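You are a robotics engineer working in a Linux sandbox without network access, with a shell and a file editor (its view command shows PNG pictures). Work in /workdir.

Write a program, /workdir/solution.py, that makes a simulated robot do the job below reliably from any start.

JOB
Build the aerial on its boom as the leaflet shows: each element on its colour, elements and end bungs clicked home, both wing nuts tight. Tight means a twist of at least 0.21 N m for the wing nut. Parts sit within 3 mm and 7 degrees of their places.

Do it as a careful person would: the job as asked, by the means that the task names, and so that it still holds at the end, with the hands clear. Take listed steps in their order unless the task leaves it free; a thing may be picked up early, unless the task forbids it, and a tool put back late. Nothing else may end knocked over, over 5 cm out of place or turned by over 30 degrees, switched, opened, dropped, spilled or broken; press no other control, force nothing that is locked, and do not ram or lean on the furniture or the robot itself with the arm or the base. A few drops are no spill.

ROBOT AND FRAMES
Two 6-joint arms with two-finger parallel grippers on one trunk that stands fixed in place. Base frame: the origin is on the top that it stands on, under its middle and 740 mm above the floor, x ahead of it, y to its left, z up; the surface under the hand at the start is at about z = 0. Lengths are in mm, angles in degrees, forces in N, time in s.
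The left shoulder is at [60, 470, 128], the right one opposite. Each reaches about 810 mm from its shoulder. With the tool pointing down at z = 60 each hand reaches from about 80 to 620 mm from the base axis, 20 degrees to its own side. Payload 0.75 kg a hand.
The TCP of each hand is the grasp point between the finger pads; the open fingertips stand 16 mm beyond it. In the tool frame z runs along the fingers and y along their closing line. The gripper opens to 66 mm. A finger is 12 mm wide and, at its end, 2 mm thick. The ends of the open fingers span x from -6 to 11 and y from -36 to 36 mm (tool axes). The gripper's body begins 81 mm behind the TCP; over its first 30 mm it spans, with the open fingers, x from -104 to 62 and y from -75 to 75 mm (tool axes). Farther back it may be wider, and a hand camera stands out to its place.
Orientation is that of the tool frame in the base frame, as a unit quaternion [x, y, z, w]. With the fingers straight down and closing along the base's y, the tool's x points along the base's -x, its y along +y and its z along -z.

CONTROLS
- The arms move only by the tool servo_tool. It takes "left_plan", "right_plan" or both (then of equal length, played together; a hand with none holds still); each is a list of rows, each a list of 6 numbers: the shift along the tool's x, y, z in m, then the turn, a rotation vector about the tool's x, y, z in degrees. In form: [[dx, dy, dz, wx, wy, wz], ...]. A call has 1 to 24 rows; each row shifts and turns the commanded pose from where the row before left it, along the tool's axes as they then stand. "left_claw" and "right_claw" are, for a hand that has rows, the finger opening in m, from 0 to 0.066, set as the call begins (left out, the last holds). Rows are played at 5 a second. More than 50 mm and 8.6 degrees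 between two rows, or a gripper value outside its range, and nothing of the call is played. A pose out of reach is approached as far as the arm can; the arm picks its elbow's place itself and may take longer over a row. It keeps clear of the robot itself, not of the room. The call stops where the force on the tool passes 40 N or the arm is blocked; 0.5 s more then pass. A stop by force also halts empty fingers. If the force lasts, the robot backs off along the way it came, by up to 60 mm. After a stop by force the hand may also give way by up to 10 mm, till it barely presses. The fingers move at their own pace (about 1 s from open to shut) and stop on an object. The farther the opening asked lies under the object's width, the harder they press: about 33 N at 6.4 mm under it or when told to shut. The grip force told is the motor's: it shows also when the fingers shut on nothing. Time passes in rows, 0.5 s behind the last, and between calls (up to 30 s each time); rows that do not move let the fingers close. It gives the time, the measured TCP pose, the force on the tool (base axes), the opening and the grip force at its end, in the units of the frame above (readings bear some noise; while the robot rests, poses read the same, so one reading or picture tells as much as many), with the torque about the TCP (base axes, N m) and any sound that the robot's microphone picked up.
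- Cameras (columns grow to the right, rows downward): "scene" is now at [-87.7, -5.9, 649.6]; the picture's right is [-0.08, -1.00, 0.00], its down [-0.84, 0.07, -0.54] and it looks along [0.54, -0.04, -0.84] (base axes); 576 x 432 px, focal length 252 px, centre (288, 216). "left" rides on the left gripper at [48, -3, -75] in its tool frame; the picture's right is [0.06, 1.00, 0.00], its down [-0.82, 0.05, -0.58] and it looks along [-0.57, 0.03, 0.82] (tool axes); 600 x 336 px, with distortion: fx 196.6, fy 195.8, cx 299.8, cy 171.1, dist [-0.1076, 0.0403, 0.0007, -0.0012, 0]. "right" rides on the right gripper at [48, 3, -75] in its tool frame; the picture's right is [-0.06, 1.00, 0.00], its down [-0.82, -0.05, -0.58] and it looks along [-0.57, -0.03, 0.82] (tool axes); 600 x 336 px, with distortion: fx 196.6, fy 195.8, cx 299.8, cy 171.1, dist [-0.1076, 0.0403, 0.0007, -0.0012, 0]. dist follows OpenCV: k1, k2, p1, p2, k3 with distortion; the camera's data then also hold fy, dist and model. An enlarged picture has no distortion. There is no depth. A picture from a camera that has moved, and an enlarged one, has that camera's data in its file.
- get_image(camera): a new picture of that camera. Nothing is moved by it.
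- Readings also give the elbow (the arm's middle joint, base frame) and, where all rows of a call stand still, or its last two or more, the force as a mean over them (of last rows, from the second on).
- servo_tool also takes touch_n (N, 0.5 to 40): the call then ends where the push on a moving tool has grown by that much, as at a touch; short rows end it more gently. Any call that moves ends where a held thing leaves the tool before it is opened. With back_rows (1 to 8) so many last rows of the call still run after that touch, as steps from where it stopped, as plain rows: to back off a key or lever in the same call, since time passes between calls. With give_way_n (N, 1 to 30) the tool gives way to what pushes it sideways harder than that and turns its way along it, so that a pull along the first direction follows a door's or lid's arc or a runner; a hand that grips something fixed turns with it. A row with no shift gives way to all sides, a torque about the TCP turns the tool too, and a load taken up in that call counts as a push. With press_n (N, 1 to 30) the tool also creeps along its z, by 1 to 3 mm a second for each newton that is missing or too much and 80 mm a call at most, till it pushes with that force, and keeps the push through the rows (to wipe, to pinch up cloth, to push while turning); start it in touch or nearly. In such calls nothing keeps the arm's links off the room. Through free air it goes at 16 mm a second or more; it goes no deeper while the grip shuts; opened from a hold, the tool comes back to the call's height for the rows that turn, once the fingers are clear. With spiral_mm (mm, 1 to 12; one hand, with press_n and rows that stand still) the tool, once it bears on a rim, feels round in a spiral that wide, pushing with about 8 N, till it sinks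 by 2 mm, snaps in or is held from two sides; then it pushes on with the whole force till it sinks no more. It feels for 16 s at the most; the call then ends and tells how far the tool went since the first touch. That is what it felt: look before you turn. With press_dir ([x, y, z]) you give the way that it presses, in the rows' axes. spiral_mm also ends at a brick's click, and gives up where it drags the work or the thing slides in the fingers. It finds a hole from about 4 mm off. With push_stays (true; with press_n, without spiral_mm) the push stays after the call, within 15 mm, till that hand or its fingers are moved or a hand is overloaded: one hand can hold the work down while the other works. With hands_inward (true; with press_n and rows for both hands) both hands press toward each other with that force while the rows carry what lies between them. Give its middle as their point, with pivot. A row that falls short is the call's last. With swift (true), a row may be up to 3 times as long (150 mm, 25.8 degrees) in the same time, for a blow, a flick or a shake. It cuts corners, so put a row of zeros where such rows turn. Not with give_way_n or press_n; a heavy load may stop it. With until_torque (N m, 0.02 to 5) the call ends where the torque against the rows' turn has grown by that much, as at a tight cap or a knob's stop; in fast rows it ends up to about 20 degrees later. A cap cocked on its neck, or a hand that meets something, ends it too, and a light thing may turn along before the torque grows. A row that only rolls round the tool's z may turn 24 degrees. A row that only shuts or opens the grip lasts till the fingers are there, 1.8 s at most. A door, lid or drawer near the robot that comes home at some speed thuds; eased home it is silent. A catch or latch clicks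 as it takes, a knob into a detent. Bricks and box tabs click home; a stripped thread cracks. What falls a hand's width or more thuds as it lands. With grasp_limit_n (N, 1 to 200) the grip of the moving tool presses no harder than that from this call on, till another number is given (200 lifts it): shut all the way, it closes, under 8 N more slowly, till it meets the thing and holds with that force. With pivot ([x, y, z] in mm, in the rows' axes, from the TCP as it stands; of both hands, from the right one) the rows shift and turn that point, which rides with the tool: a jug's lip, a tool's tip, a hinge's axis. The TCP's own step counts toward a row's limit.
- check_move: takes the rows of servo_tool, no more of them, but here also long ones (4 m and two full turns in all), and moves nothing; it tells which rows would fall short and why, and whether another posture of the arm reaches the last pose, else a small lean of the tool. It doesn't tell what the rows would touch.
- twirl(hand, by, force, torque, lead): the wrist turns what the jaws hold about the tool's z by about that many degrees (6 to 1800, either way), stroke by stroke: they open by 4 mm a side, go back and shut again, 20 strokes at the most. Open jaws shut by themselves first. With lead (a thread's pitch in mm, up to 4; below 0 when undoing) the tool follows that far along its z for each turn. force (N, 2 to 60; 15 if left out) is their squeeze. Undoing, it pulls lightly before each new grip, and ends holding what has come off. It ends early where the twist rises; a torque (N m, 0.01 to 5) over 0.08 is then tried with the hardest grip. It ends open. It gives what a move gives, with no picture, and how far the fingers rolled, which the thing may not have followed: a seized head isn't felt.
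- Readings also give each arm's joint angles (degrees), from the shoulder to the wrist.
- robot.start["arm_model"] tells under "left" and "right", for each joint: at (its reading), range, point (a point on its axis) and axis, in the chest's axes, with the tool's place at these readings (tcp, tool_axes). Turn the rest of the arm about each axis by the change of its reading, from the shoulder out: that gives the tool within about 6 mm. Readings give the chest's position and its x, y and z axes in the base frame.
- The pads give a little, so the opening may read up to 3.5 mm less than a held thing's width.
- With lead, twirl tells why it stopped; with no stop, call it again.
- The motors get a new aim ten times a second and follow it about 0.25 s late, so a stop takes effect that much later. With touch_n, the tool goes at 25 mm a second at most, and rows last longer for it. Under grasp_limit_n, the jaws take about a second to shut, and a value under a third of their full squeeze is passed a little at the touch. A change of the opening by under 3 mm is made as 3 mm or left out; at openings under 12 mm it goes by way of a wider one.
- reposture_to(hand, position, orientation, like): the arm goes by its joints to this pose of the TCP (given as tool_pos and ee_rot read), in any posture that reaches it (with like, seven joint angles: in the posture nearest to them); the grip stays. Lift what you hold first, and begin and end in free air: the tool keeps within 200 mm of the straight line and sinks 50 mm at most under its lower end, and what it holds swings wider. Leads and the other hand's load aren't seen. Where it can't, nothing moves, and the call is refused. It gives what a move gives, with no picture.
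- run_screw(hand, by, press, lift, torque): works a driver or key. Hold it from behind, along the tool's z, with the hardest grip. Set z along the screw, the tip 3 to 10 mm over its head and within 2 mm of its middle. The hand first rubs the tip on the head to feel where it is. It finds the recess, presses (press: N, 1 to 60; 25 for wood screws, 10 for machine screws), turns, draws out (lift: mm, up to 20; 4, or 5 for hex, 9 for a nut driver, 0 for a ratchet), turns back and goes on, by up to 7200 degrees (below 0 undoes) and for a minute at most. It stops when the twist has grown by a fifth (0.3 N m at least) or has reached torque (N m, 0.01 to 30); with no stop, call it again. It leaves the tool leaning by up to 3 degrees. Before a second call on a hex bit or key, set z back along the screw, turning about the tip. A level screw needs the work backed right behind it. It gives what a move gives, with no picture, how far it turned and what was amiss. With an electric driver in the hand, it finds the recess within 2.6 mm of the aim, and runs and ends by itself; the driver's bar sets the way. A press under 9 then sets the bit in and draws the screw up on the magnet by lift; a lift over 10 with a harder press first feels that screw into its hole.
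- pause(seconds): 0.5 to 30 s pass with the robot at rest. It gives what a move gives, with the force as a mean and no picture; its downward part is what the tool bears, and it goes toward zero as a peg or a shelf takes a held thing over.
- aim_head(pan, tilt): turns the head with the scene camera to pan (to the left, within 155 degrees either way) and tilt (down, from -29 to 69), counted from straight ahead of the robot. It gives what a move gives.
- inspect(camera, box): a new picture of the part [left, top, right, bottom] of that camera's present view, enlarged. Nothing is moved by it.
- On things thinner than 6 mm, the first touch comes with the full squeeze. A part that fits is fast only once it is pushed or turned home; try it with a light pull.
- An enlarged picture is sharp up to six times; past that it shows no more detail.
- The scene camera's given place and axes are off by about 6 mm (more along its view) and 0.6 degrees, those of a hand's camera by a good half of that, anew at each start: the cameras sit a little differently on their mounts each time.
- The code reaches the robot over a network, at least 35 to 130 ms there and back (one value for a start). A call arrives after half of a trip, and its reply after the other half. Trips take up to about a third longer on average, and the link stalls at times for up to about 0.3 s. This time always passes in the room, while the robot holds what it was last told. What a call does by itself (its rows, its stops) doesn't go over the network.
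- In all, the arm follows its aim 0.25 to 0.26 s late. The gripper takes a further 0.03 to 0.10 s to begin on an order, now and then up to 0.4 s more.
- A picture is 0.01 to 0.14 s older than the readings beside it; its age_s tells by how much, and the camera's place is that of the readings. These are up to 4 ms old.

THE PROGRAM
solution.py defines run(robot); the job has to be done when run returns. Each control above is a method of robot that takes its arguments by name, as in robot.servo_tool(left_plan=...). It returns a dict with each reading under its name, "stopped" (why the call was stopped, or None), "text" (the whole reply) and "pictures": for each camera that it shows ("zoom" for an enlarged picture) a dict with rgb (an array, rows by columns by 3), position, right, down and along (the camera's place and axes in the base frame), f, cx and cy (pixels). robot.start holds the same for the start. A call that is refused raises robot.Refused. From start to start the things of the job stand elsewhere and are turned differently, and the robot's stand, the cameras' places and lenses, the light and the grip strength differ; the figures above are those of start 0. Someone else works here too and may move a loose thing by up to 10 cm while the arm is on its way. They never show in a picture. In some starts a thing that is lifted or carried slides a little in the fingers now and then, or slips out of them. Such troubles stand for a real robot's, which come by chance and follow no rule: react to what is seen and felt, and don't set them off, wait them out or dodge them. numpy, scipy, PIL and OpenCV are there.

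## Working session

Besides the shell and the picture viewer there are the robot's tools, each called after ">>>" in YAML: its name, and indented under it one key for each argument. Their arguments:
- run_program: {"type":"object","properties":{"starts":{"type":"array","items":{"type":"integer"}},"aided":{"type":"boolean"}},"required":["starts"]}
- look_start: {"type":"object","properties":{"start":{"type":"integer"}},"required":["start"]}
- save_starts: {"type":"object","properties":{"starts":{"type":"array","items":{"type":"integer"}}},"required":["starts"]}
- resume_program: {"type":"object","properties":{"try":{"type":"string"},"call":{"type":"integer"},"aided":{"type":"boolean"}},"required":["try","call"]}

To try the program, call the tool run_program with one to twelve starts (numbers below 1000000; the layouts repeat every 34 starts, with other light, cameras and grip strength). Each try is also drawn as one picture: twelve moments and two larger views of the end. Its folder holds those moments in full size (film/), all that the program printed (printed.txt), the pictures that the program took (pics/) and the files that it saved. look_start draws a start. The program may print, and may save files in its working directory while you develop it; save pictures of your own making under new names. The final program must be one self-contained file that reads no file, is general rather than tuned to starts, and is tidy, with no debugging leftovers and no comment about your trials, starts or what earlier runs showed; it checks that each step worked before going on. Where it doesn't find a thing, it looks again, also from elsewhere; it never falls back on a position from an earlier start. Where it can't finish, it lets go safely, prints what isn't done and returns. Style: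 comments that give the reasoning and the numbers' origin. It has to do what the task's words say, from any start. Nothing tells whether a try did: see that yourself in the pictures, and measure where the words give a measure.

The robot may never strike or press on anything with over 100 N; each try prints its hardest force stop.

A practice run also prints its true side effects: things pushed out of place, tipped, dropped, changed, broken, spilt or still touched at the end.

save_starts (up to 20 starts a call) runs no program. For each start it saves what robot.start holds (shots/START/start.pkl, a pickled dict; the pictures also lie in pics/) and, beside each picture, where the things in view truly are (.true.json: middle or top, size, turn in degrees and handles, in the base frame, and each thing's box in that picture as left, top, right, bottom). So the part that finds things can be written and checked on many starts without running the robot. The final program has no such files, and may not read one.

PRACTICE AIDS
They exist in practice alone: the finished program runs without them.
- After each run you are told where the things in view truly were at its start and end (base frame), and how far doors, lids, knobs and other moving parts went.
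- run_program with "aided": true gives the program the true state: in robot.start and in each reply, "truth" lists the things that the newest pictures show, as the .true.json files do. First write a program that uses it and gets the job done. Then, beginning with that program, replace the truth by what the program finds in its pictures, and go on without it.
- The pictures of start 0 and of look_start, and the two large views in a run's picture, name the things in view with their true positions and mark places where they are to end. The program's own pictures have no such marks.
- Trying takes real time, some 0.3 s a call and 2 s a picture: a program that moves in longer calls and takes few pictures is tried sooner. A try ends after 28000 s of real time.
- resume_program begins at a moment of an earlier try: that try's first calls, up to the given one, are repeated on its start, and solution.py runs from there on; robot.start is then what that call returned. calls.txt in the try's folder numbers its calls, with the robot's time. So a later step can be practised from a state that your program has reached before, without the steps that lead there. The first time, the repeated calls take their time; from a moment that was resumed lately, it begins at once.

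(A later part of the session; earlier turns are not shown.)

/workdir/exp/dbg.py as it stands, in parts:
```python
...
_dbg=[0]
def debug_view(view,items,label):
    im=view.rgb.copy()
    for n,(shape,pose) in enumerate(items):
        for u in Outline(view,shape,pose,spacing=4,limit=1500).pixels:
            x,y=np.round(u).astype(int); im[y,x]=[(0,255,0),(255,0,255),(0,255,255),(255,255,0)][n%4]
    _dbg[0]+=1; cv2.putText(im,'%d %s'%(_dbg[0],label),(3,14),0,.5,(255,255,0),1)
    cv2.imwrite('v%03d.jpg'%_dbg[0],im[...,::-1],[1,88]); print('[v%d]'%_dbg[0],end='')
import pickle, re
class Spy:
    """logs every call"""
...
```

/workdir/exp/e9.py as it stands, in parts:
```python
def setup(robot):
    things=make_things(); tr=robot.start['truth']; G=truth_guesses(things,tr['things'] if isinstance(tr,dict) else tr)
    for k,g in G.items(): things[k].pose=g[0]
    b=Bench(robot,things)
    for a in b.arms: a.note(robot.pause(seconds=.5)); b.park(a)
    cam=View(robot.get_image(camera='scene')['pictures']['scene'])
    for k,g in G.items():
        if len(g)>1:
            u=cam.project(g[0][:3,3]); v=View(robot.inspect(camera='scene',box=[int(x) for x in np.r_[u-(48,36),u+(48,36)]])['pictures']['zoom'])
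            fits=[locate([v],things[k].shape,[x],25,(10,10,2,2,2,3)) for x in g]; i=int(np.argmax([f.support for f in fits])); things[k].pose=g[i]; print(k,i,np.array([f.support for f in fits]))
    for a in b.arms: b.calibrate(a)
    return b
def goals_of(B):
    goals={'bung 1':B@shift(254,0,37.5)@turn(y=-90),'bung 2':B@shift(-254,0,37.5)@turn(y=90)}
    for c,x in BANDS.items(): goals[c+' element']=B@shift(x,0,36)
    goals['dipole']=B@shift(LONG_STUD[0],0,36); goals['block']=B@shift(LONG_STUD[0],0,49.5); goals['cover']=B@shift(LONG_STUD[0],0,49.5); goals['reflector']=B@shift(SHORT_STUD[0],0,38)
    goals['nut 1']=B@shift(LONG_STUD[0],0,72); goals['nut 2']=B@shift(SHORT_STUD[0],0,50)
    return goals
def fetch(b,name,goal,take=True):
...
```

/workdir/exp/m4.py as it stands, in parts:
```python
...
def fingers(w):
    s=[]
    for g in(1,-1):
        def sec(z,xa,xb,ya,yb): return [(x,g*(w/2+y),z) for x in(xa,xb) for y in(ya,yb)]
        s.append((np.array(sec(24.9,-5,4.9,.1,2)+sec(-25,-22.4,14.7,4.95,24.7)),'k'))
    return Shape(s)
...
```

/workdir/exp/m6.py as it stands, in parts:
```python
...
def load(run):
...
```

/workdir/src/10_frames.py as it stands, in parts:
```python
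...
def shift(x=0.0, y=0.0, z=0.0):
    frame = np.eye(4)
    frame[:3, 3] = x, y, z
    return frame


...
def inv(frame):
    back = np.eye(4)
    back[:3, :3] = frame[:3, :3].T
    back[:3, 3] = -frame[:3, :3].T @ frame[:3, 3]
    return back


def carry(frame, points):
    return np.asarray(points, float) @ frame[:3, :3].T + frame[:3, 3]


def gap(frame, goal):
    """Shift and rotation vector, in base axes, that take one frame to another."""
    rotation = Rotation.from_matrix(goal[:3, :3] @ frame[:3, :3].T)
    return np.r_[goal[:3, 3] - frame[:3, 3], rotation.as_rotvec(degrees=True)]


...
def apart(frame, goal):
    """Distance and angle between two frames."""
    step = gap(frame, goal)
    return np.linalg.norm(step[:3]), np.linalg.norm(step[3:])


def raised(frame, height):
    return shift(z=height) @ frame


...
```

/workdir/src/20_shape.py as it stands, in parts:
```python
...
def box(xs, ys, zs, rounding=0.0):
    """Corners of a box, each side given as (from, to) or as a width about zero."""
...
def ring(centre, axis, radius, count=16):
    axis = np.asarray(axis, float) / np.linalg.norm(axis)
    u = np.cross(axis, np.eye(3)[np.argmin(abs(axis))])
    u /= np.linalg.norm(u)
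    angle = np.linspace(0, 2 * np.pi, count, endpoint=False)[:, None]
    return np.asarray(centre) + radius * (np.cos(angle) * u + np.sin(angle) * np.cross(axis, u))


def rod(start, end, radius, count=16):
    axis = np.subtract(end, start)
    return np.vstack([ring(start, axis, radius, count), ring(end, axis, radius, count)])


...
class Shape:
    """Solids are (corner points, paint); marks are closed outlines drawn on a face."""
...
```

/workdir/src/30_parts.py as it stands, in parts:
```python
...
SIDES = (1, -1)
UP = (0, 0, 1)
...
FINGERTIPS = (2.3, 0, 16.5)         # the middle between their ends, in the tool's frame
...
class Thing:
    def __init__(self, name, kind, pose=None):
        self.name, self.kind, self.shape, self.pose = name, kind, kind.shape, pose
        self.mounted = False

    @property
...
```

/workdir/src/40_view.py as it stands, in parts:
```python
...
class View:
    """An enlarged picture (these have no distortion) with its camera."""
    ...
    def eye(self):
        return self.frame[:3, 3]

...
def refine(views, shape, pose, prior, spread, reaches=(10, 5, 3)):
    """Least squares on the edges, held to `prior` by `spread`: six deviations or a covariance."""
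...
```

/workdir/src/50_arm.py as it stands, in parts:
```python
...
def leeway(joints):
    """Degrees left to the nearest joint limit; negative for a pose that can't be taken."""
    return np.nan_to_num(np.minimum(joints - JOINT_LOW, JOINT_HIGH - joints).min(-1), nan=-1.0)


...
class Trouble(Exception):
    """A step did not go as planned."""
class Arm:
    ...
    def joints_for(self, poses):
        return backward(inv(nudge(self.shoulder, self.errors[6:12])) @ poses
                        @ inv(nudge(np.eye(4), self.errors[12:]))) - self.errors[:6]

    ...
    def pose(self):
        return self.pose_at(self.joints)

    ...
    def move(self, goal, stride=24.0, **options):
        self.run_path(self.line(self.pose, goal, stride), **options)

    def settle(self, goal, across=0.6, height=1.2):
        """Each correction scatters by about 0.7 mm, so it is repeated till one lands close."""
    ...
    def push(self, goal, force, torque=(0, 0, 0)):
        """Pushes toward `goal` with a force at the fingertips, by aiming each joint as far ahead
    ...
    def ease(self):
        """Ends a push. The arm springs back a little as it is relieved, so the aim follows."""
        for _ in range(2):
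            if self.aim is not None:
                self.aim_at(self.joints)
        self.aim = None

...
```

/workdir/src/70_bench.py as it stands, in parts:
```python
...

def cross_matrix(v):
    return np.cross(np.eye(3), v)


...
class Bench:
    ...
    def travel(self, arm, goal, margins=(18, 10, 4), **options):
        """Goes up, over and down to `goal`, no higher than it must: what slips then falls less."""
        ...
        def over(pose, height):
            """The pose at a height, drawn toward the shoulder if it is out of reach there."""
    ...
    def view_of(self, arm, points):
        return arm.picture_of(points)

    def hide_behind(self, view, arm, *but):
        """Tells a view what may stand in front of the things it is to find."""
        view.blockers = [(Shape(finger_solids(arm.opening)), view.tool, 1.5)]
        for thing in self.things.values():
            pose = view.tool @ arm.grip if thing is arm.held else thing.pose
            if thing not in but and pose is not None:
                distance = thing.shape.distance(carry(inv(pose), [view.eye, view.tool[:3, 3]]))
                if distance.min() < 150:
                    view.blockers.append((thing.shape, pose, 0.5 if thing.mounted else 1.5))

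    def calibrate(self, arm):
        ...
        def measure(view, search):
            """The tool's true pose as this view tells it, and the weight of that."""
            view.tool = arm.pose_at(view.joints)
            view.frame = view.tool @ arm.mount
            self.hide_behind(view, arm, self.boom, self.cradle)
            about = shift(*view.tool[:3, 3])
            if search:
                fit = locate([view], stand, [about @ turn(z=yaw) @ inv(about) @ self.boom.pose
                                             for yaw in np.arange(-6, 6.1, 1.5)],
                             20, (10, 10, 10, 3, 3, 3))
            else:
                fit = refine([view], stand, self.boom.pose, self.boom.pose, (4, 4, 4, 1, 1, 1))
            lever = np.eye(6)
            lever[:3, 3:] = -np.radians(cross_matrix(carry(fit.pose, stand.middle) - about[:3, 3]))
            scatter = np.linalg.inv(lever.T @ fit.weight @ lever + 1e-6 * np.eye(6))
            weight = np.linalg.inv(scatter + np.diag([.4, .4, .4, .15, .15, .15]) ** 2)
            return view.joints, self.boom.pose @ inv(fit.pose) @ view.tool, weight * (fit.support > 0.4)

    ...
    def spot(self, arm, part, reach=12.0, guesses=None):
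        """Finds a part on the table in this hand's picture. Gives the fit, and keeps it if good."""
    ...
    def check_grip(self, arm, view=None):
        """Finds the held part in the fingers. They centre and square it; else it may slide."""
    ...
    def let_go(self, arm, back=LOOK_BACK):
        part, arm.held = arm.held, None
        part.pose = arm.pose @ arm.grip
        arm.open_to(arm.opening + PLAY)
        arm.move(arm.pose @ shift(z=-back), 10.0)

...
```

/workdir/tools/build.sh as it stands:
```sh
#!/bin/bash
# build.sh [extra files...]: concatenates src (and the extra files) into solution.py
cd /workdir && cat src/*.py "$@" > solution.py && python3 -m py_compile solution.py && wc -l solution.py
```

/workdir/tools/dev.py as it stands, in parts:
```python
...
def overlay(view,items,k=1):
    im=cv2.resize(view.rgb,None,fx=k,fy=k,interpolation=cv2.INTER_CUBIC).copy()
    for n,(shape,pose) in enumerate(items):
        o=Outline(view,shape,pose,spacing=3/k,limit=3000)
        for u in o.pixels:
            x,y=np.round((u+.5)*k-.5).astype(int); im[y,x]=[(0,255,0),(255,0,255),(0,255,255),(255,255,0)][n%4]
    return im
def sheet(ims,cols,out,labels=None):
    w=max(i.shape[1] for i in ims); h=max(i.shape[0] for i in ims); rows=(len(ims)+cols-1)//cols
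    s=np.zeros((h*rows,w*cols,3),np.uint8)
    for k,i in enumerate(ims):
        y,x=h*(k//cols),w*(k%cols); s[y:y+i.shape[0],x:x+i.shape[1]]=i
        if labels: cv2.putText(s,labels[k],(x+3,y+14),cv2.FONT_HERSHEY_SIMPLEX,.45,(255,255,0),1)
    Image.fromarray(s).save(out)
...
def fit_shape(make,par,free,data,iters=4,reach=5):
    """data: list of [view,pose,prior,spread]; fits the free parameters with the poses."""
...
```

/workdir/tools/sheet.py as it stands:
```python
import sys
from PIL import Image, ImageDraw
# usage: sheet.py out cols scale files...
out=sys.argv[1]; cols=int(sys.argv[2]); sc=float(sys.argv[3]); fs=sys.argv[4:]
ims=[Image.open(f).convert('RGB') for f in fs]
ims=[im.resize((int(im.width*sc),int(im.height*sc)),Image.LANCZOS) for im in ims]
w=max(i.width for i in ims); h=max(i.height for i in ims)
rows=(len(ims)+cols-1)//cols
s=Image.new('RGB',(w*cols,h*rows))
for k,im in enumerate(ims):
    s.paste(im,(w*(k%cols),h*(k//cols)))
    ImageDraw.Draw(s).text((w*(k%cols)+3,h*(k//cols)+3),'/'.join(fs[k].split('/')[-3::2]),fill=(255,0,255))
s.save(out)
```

```bash
cd /workdir; python3 - <<'E'
p='/workdir/exp/dbg.py'; s=open(p).read()
s=s.replace('''print('[v%d]'%_dbg[0],end='')''','''print('[v%d]'%_dbg[0],end='')
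    if KEEP_VIEWS: pickle.dump(dict(label=label,rgb=cv2.imencode('.png',view.rgb)[1],focal=view.focal,centre=view.centre,frame=view.frame,pose=items[0][1],blockers=[(s.solids,p,m) for s,p,m in view.blockers]),open('v%03d.pkl'%_dbg[0],'wb'))
KEEP_VIEWS=True''')
open(p,'w').write(s)
p='/workdir/src/70_bench.py'; s=open(p).read()
s=s.replace('''            lever = np.eye(6)
            lever[:3, 3:] = -np.radians(cross_matrix(carry(fit.pose, stand.middle) - about[:3, 3]))
            scatter = np.linalg.inv(lever.T @ fit.weight @ lever + 1e-6 * np.eye(6))
''','''            if not search: debug_view(view, [(stand, fit.pose)], 'calib %.2f' % fit.support) #DBG
            lever = leverage(carry(fit.pose, stand.middle) - about[:3, 3])
            scatter = np.linalg.inv(lever.T @ fit.weight @ lever + 1e-6 * np.eye(6))
''')
s=s.replace('''def cross_matrix(v):
    return np.cross(np.eye(3), v)
''','''def leverage(offset):
    """Turns a small step of a body at one point into its step at a point `offset` from there."""
    lever = np.eye(6)
    lever[:3, 3:] = -np.radians(np.cross(np.eye(3), offset))
    return lever
''')
open(p,'w').write(s)
p='/workdir/src/30_parts.py'; s=open(p).read()
s=s.replace("        self.mounted = False\n","        self.seat = None                # its pose in the boom's frame, once it is mounted\n")
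open(p,'w').write(s)
p='/workdir/src/70_bench.py'; s=open(p).read()
s=s.replace("0.5 if thing.mounted else 1.5","1.5 if thing.seat is None else 0.5")
open(p,'w').write(s)
E
cat > src/80_fit.py <<'E'


# ---------------------------------------------------------------------------------------------
# Fitting the parts to the boom, which lies loose in its cradle and slides along it at 1 N
# ---------------------------------------------------------------------------------------------

class Fitter(Bench):

    def slide_boom(self, seen, near):
        """Moves the boom, and what is on it, as far along the cradle as it was seen to lie."""
        here = carry(inv(self.boom.pose), near)
        self.boom.pose = self.boom.pose @ shift(x=(here - carry(inv(seen), near))[0])
        for part in self.things.values():
            if part.seat is not None:
                part.pose = self.boom.pose @ part.seat

    def see_boom(self, arm, view, guess, reach=0):
        """The boom's pose as this picture has it, which holds best near the fingers."""
        self.hide_behind(view, arm, self.boom)
        tips = carry(view.tool, FINGERTIPS)
        lever = leverage(carry(guess, self.boom.shape.middle) - tips)
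        spread = lever @ np.diag(np.square((3, 3, 1.5, 0.5, 0.5, 1))) @ lever.T
        starts = [guess @ shift(x=x) for x in range(-reach, reach + 1, 4)]
        fit = max((refine([view], self.boom.shape, start, start, spread, (16, 8, 4, 3))
                   for start in starts), key=lambda fit: fit.support)
        debug_view(view, [(self.boom.shape, fit.pose)] + ([(arm.held.shape, view.tool @ arm.grip)] if arm.held else []), 'boom %.2f' % fit.support); print('  boom', round(fit.support, 2), carry(fit.pose @ inv(guess), tips) - tips, gap(guess, fit.pose)[3:]) #DBG
        if fit.support < 0.35:
            raise Trouble("the boom can't be made out")
        self.slide_boom(fit.pose, tips)
        return fit.pose

    def look_at_work(self, arm):
        return self.view_of(arm, carry(arm.pose, box(100, 130, (-25, 55))))

    def line_up(self, arm, boom, place, within, reach=0):
        """Brings the held part to a place in the boom's frame, by pictures that show both."""
        for _ in range(3):
            goal = boom @ place @ inv(arm.grip)
            arm.move(goal, 8.0)
            arm.settle(goal, within * 0.7)
            view, grip = self.look_at_work(arm), arm.grip
            self.check_grip(arm, view)
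            # Fits of a held part scatter along the line of sight; only a slip is taken over.
            if np.all(np.array(apart(grip, arm.grip)) < (1.3, 2.0)):
                arm.grip = grip
            boom, reach = self.see_boom(arm, view, boom, reach), 0
            miss = gap(arm.pose @ arm.grip, boom @ place)
            print('  miss', miss) #DBG
            if np.linalg.norm(miss[:2]) < within and abs(miss[2]) < 2 * within:
                break
        return boom
E
cat > exp/e13.py <<'E'
def best_way(arm,p,goal):
    return max(p.kind.alike,key=lambda w:min(leeway(arm.joints_for(raised(goal@w@inv(arm.grip),40))),30)-1000*((goal@w@inv(arm.grip))[2,2]>-.8))
def tell(robot,*names,cam='scene'):
    r=robot.get_image(camera=cam); tr=r['truth']; tr=tr['things'] if isinstance(tr,dict) else tr
    for t in tr:
        if any(n in t['name'] for n in names): print('   TRUTH',t['name'],t['centre'],t['yaw'],t.get('tilt'),{k:v for k,v in t.items() if k not in('name','centre','yaw','tilt','box','size')})
def over_stud(b,arm,local,entry):
    part=arm.held
    b.travel(arm,raised(b.boom.pose@local,entry+25)@inv(arm.grip))
    B=b.line_up(arm,b.boom.pose,raised(local,entry+18),1.5,8); B=b.line_up(arm,B,raised(local,entry+3),.6)
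    offs=[(0,0)]+[tuple(ring((0,0,0),UP,1.2,6)[k,:2]) for k in range(6)]+[tuple(ring((0,0,0),UP,2.4,12)[k,:2]) for k in range(12)]
    for o in offs:
        top=B@shift(*o,entry+3)@local@inv(arm.grip)
        arm.move(top,3.); arm.settle(top,.5)
        arm.move(raised(top,-11),2.); m=gap(B@local,arm.pose@arm.grip); print('  peck',np.round(o,1),m,m[2]-entry,arm.reply[arm.side+'_mean force'])
        if m[2]<entry-4: break
    else: raise Trouble('no hole')
    tool=B@shift(*o)@local@inv(arm.grip)
    arm.move(tool,3.); print('  down',gap(B@local,arm.pose@arm.grip),arm.reply[arm.side+'_mean force'])
    arm.push(tool,-5*Z); print('  push',gap(B@local,arm.pose@arm.grip),arm.reply[arm.side+'_mean force']); arm.ease()
    return B
def run(robot):
    robot=Spy(robot); b=setup(robot); goals=goals_of(np.eye(4))
    for name,entry in (('dipole',38),('block',33.5),('cover',14.5),('reflector',14.5)):
        try:
            p=b.things[name]; arm,hold=fetch(b,name,b.boom.pose@goals[name]); local=goals[name]@best_way(arm,p,b.boom.pose@goals[name])
            B=over_stud(b,arm,local,entry)
            b.let_go(arm); p.pose=B@local; b.spot(arm,p,4); p.seat=local; tell(robot,'boom',name)
        except Trouble as e: print('TROUBLE',name,e); return
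    pickle.dump(({k:(t.pose,t.seat) for k,t in b.things.items()},[(a.errors,a.mount,a.bias,a.nominal) for a in b.arms],robot.n),open('state.pkl','wb')); print('calls',robot.n)
E
sed -i 's/b=Bench(robot,things)/b=Fitter(robot,things)/' exp/e9.py
tools/build.sh exp/dbg.py exp/truth.py exp/e9.py exp/e13.py
```

```text
1349 solution.py
```

>>> run_program:
  starts: [16]
  aided: true

```text
start 16: the program crashed; ended at 232 s after 101 calls; force stops 0; side effects: aerial dipole is still touched; picture: runs/019_start16/film.png
truly, at the start (base frame, mm): loop dipole middle [166.0, 268.0, 9.0], turned -4.0 degrees; brass matching block middle [469.0, 215.0, 9.0], turned 87.0 degrees; orange rain cover middle [156.0, -302.0, 11.0], turned -71.0 degrees; three-rod reflector middle [493.0, 352.0, 42.0], turned -72.0 degrees; red element middle [463.0, -505.0, 9.0], turned -105.0 degrees; yellow element middle [362.0, -303.0, 12.0], turned -93.0 degrees; green element middle [595.0, -321.0, 9.0], turned 13.0 degrees; blue element middle [236.0, -508.0, 9.0], turned 9.0 degrees; white element middle [439.0, -384.0, 9.0], turned 68.0 degrees; wing nut middle [318.0, -162.0, 7.0], turned -38.0 degrees; wing nut middle [103.0, -97.0, 7.0], turned -141.0 degrees; black end bung middle [250.0, 110.0, 12.0], turned -123.0 degrees; black end bung middle [202.0, -23.0, 12.0], turned -108.0 degrees; aerial boom middle [378.0, -10.0, 56.0], turned -90.0 degrees; leaflet middle [656.0, 30.0, 133.0], turned -94.0 degrees
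truly, at the end (base frame, mm): loop dipole middle [378.0, 61.0, 83.0], turned -90.0 degrees; brass matching block middle [469.0, 215.0, 9.0], turned 87.0 degrees; orange rain cover middle [156.0, -302.0, 11.0], turned -71.0 degrees; three-rod reflector middle [493.0, 352.0, 42.0], turned -72.0 degrees; red element middle [463.0, -505.0, 9.0], turned -105.0 degrees; yellow element middle [415.0, -296.0, 12.0], turned -98.0 degrees; green element middle [595.0, -321.0, 9.0], turned 13.0 degrees; blue element middle [236.0, -508.0, 9.0], turned 9.0 degrees; white element middle [439.0, -384.0, 9.0], turned 68.0 degrees; wing nut middle [318.0, -162.0, 7.0], turned -38.0 degrees; wing nut middle [103.0, -97.0, 7.0], turned -141.0 degrees; black end bung middle [250.0, 110.0, 12.0], turned -123.0 degrees; black end bung middle [202.0, -23.0, 12.0], turned -108.0 degrees; aerial boom middle [378.0, -10.0, 56.0], turned -90.0 degrees; leaflet middle [656.0, 30.0, 133.0], turned -94.0 degrees
  0.05] [array([1.4, 0.8, 0.5, 0.2, 0.3, 0. ]), array([ 0.7, -0.7, -0.1,  0.2,  0.4,  0.1]), array([-0.1, -0.6, -0.8,  0.3,  0.1,  0. ]), array([ 1.3, -0.3,  1.6,  0.3,  1.4,  0.1]), array([-1.3,  0.8,  0.6, -0.2, -0.4, -0.2]), array([-0.5, -1.2, -0.9,  0. , -0.5,  0. ]), array([ 0. , -0.5, -0. ,  0.1, -0.1,  0.1])] [True, True, True, True, True, True, True]
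[v8][v9][v10][v11][v12][v13][v14]calib right [ 0.79 -0.56  0.5  -3.15  0.68 -0.42  3.2   5.56  1.77 -0.37  0.41  0.01  1.3  -0.4  -0.28 -0.12 -0.13 -0.  ] [array([-0.2, -0.1, -0.1,  0.6, -0. , -0.3]), array([ 0.7,  1.4, -0.5, -0.5,  0.6, -0.2]), array([-0.5,  0. , -0.4, -0.1, -0.4, -0. ]), array([-0.1, -0.6, -0. ,  0.1, -0.3,  0.1]), array([ 0.4,  0.2, -1. ,  0.1,  0.4,  0.1]), array([0.2, 0.1, 0.9, 0. , 0.6, 0.1]), array([-0.2, -0.8,  0. ,  0.2, -0.3, -0.2])] [True, True, True, True, True, True, True]
dipole left 0 mount mount
[v15]  spot dipole 0.5 [ 0.76 -0.04 -2.21  0.01 -0.9  -0.06]
[v16]  spot dipole 0.47 [-0.19  0.61  0.56 -0.32 -0.69 -0.3 ]
  closed 43.2 44 [ 0.41  0.37 -0.04 -0.08  0.    0.1 ]
[v17]  grip dipole 0.45 [-1.02  0.22  1.   -0.23 -1.15 -0.11] 43.2
[v18]  grip dipole 0.35 [ 0.94 -0.05 -1.2  -0.13  2.3  -0.13] 43.2
[v19]  boom 0.73 [-0.37  1.91  1.92] [-0.2   0.01  0.05]
  miss [-0.69  1.78  0.74 -2.27  0.26 -0.1 ]
[v20]  grip dipole 0.37 [ 0.14 -0.04 -0.13  0.1   0.39  0.02] 43.2
[v21]  boom 0.73 [0.02 0.34 0.51] [ 0.16  0.01 -0.01]
  miss [ 0.8   0.65 -1.03  0.43 -0.01  0.19]
[v22]  grip dipole 0.36 [ 0.15  0.01 -0.2   0.15  0.3   0.06] 43.2
[v23]  boom 0.75 [ 0.39 -0.04  0.33] [ 0.1  -0.    0.02]
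  miss [ 0.82  0.17  0.68  0.04 -0.02  0.34]
[v24]  grip dipole 0.35 [ 0.2  -0.07 -0.23  0.14  0.44  0.05] 43.2
[v25]  boom 0.75 [-0.2  -0.02  0.16] [0.08 0.01 0.  ]
  miss [-0.31  0.16  0.64  0.13 -0.18  0.02]
Traceback (most recent call last):
  File "solution.py", line 1346, in run
    B=over_stud(b,arm,local,entry)
  File "solution.py", line 1334, in over_stud
    arm.move(raised(top,-11),2.); m=gap(B@local,arm.pose@arm.grip); print('  peck',np.round(o,1),m,m[2]-entry,arm.reply[arm.side+'_mean force'])
                                                                                                              ~~~~~~~~~^^^^^^^^^^^^^^^^^^^^^^^^
KeyError: 'left_mean force'
```

```bash
cd /workdir; python3 tools/sheet.py /tmp/s.png 2 1.2 runs/019_start16/v01[5-7].jpg runs/019_start16/v025.jpg; tail -3 runs/019_start16/log.txt | cut -c1-250
```

```text
#99 servo_tool {'left_plan': 4} t=228 p=[379.2  56.7  96.3] q=[ 52.6  35.4   0.   62.6  -0.7  81.2 -33.1] F=[ 1.5 -2.7  1. ] T=[0.09 0.08 0.  ] w=43.2 g=33 | 
#100 servo_tool {'left_plan': 4} t=230 p=[378.   56.6  96.2] q=[ 52.7  35.4   0.   62.6  -0.7  81.4 -32.9] F=[-1.   1.1 -1.3] T=[-0.11 -0.02 -0.01] w=43.2 g=32 | 
#101 servo_tool {'left_plan': 8} t=232 p=[377.5  56.   89.7] q=[ 52.7  35.7   0.   63.5  -0.5  80.3 -32.9] F=[0.2 0.  3. ] T=[0.07 0.06 0.01] w=43.2 g=33 | 
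```

View /tmp/s.png

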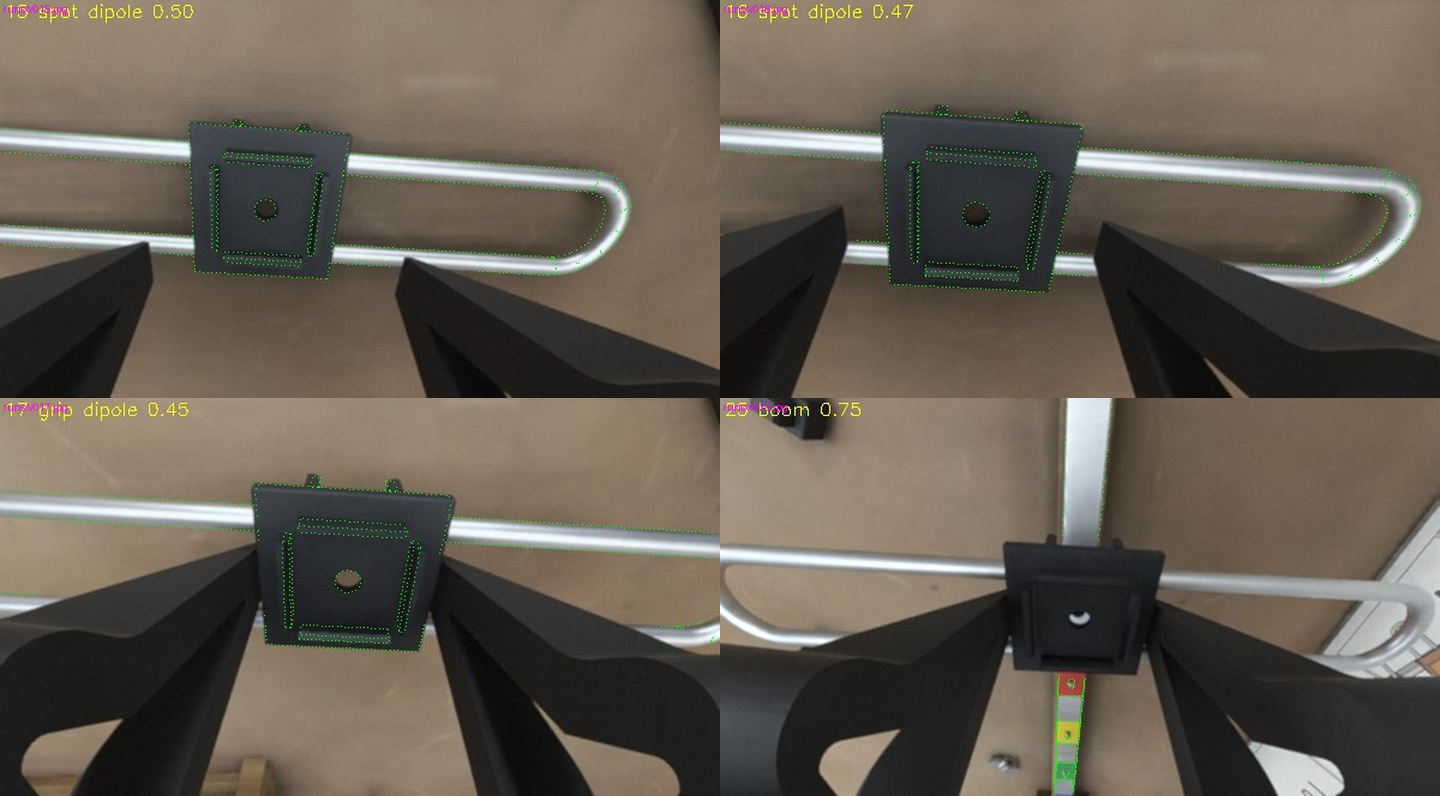

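```bash
cd /workdir; cat >> tools/dev.py <<'E'
def load_view(f):
    d=pickle.load(open(f,'rb')); v=View.__new__(View); v.rgb=cv2.imdecode(d['rgb'],1); v.size=np.array(v.rgb.shape[1::-1]); v.focal,v.centre,v.frame=d['focal'],d['centre'],d['frame']
    v.blockers=[(Shape([(s,'') for s in sol]),p,m) for sol,p,m in d['blockers']]; v.slopes={}; v.label=d['label']; v.pose=d['pose']; return v
def views_of(pattern,word):
    return [load_view(f) for f in sorted(glob.glob(pattern)) if word in pickle.load(open(f,'rb'))['label']]
E
cat > exp/m8.py <<'E'
exec(open('/workdir/tools/dev.py').read())
def make(p):
    solids = [(box(480, p['w'], (30, 45), 0.4), "steel")]
    solids += [(rod((x, 0, 45), (x, 0, tip), p['sr']), "steel") for x, tip in ((p['lx'],p['lt']),(p['sx'],p['st']))]
    for k in range(5):
        x=p['b0']+k*p['bp']
        peg = np.vstack([rod((x, 0, 45), (x, 0, 47), p['pr']), ring((x, 0, p['pt']), UP, 1.3)])
        solids += [(box((x - p['bw'], x + p['bw']), p['w']+.2, (29.9, 45.1)), 'c'), (peg, "steel")]
    solids.append((box((p['r0'],p['r1']), p['rw'], (0, p['rh']), 1.0), "wood"))
    for s in SIDES:
        solids.append((box((s * p['c0']+p['cx'], s * p['c1']+p['cx']), p['cw'], (0, 30), 1.0), "wood"))
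        solids += [(box((s * p['c0']+p['cx'], s * p['c1']+p['cx']), (k * p['k0'], k * p['k1']), (30, p['kh'])), "wood") for k in SIDES]
    return Shape(solids)
par=dict(w=15,sr=2.5,lx=-69.6,lt=83,sx=-182.7,st=59.5,b0=-1.2,bp=47.3,bw=11.7,pr=2.1,pt=49.4,r0=-225,r1=225,rw=23.5,rh=9.5,c0=208,c1=224,cx=0,cw=60,k0=9,k1=18,kh=41.8)
V=views_of(sys.argv[1],'calib'); print(len(V))
data=[[v,v.pose,v.pose,(2,2,2,.5,.5,.5)] for v in V]
for reach in (8,5,4): S=fit_shape(make,par,[k for k in par if k not in('r0','r1','w')],data,iters=4,reach=reach)
sheet([overlay(d[0],[(S,d[1])]) for d in data[:14:2]+data[-1:]],2,'/tmp/s.png')
E
grep -o '"name": "aerial boom"[^}]*' shots/16/pics/000_scene.true.json | head -c 400; python3 -c "
import json
for t in json.load(open('shots/16/pics/000_scene.true.json'))['things']: print(t['name'],t.get('size'),end='; ')"; echo; python3 exp/m8.py 'runs/019*/v*.pkl'
```

```text
"name": "aerial boom", "centre": [378.0, -10.0, 56.0], "size": [480.0, 15.0, 53.0], "yaw": -90.0, "tilt": 0, "foot_top_z": [30.0, 83.0], "box": [166, 187, 353, 215]
loop dipole [44.0, 229.0, 18.0]; brass matching block [26.0, 26.0, 17.0]; orange rain cover [41.0, 41.0, 22.0]; three-rod reflector [68.0, 250.0, 84.0]; red element [18.0, 176.0, 24.0]; yellow element [18.0, 164.0, 24.0]; green element [18.0, 152.0, 24.0]; blue element [18.0, 140.0, 24.0]; white element [18.0, 128.0, 24.0]; wing nut [33.0, 14.0, 18.0]; wing nut [33.0, 14.0, 18.0]; black end bung [17.0, 17.0, 24.0]; black end bung [17.0, 17.0, 24.0]; aerial boom [480.0, 15.0, 53.0]; leaflet [420.0, 193.0, 265.0]; 
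14
{'sr': (2.11, 0.1), 'lx': (-69.33, 0.48), 'lt': (83.19, 0.49), 'sx': (-183.05, 0.42), 'st': (60.21, 0.64), 'b0': (-0.95, 0.42), 'bp': (47.25, 0.11), 'bw': (11.66, 0.07), 'pr': (2.18, 0.12), 'pt': (48.98, 0.32), 'rw': (23.5, 0.17), 'rh': (9.75, 0.32), 'c0': (208.03, 0.21), 'c1': (224.16, 0.19), 'cx': (0.03, 0.19), 'cw': (59.77, 0.28), 'k0': (8.96, 0.14), 'k1': (18.0, 0.16), 'kh': (42.07, 0.22)} [0.7  0.77 0.7  0.75 0.78 0.51 0.65 0.71 0.74 0.65 0.68 0.71 0.75 0.65]
{'sr': (2.07, 0.1), 'lx': (-69.37, 0.48), 'lt': (83.16, 0.5), 'sx': (-183.24, 0.41), 'st': (60.31, 0.64), 'b0': (-0.99, 0.42), 'bp': (47.24, 0.11), 'bw': (11.66, 0.07), 'pr': (2.2, 0.12), 'pt': (48.82, 0.32), 'rw': (23.57, 0.17), 'rh': (9.69, 0.32), 'c0': (208.04, 0.21), 'c1': (224.17, 0.19), 'cx': (0.0, 0.19), 'cw': (59.76, 0.28), 'k0': (9.04, 0.13), 'k1': (17.98, 0.16), 'kh': (42.1, 0.22)} [0.71 0.77 0.69 0.75 0.78 0.51 0.65 0.71 0.74 0.65 0.68 0.72 0.76 0.64]
{'sr': (2.08, 0.1), 'lx': (-69.33, 0.48), 'lt': (83.15, 0.49), 'sx': (-183.3, 0.41), 'st': (60.27, 0.65), 'b0': (-1.03, 0.42), 'bp': (47.25, 0.11), 'bw': (11.66, 0.07), 'pr': (2.2, 0.12), 'pt': (48.84, 0.31), 'rw': (23.62, 0.17), 'rh': (9.62, 0.32), 'c0': (208.06, 0.21), 'c1': (224.18, 0.19), 'cx': (-0.03, 0.19), 'cw': (59.76, 0.29), 'k0': (9.09, 0.13), 'k1': (17.97, 0.16), 'kh': (42.13, 0.22)} [0.71 0.78 0.69 0.75 0.78 0.51 0.65 0.71 0.75 0.65 0.68 0.72 0.75 0.64]
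```

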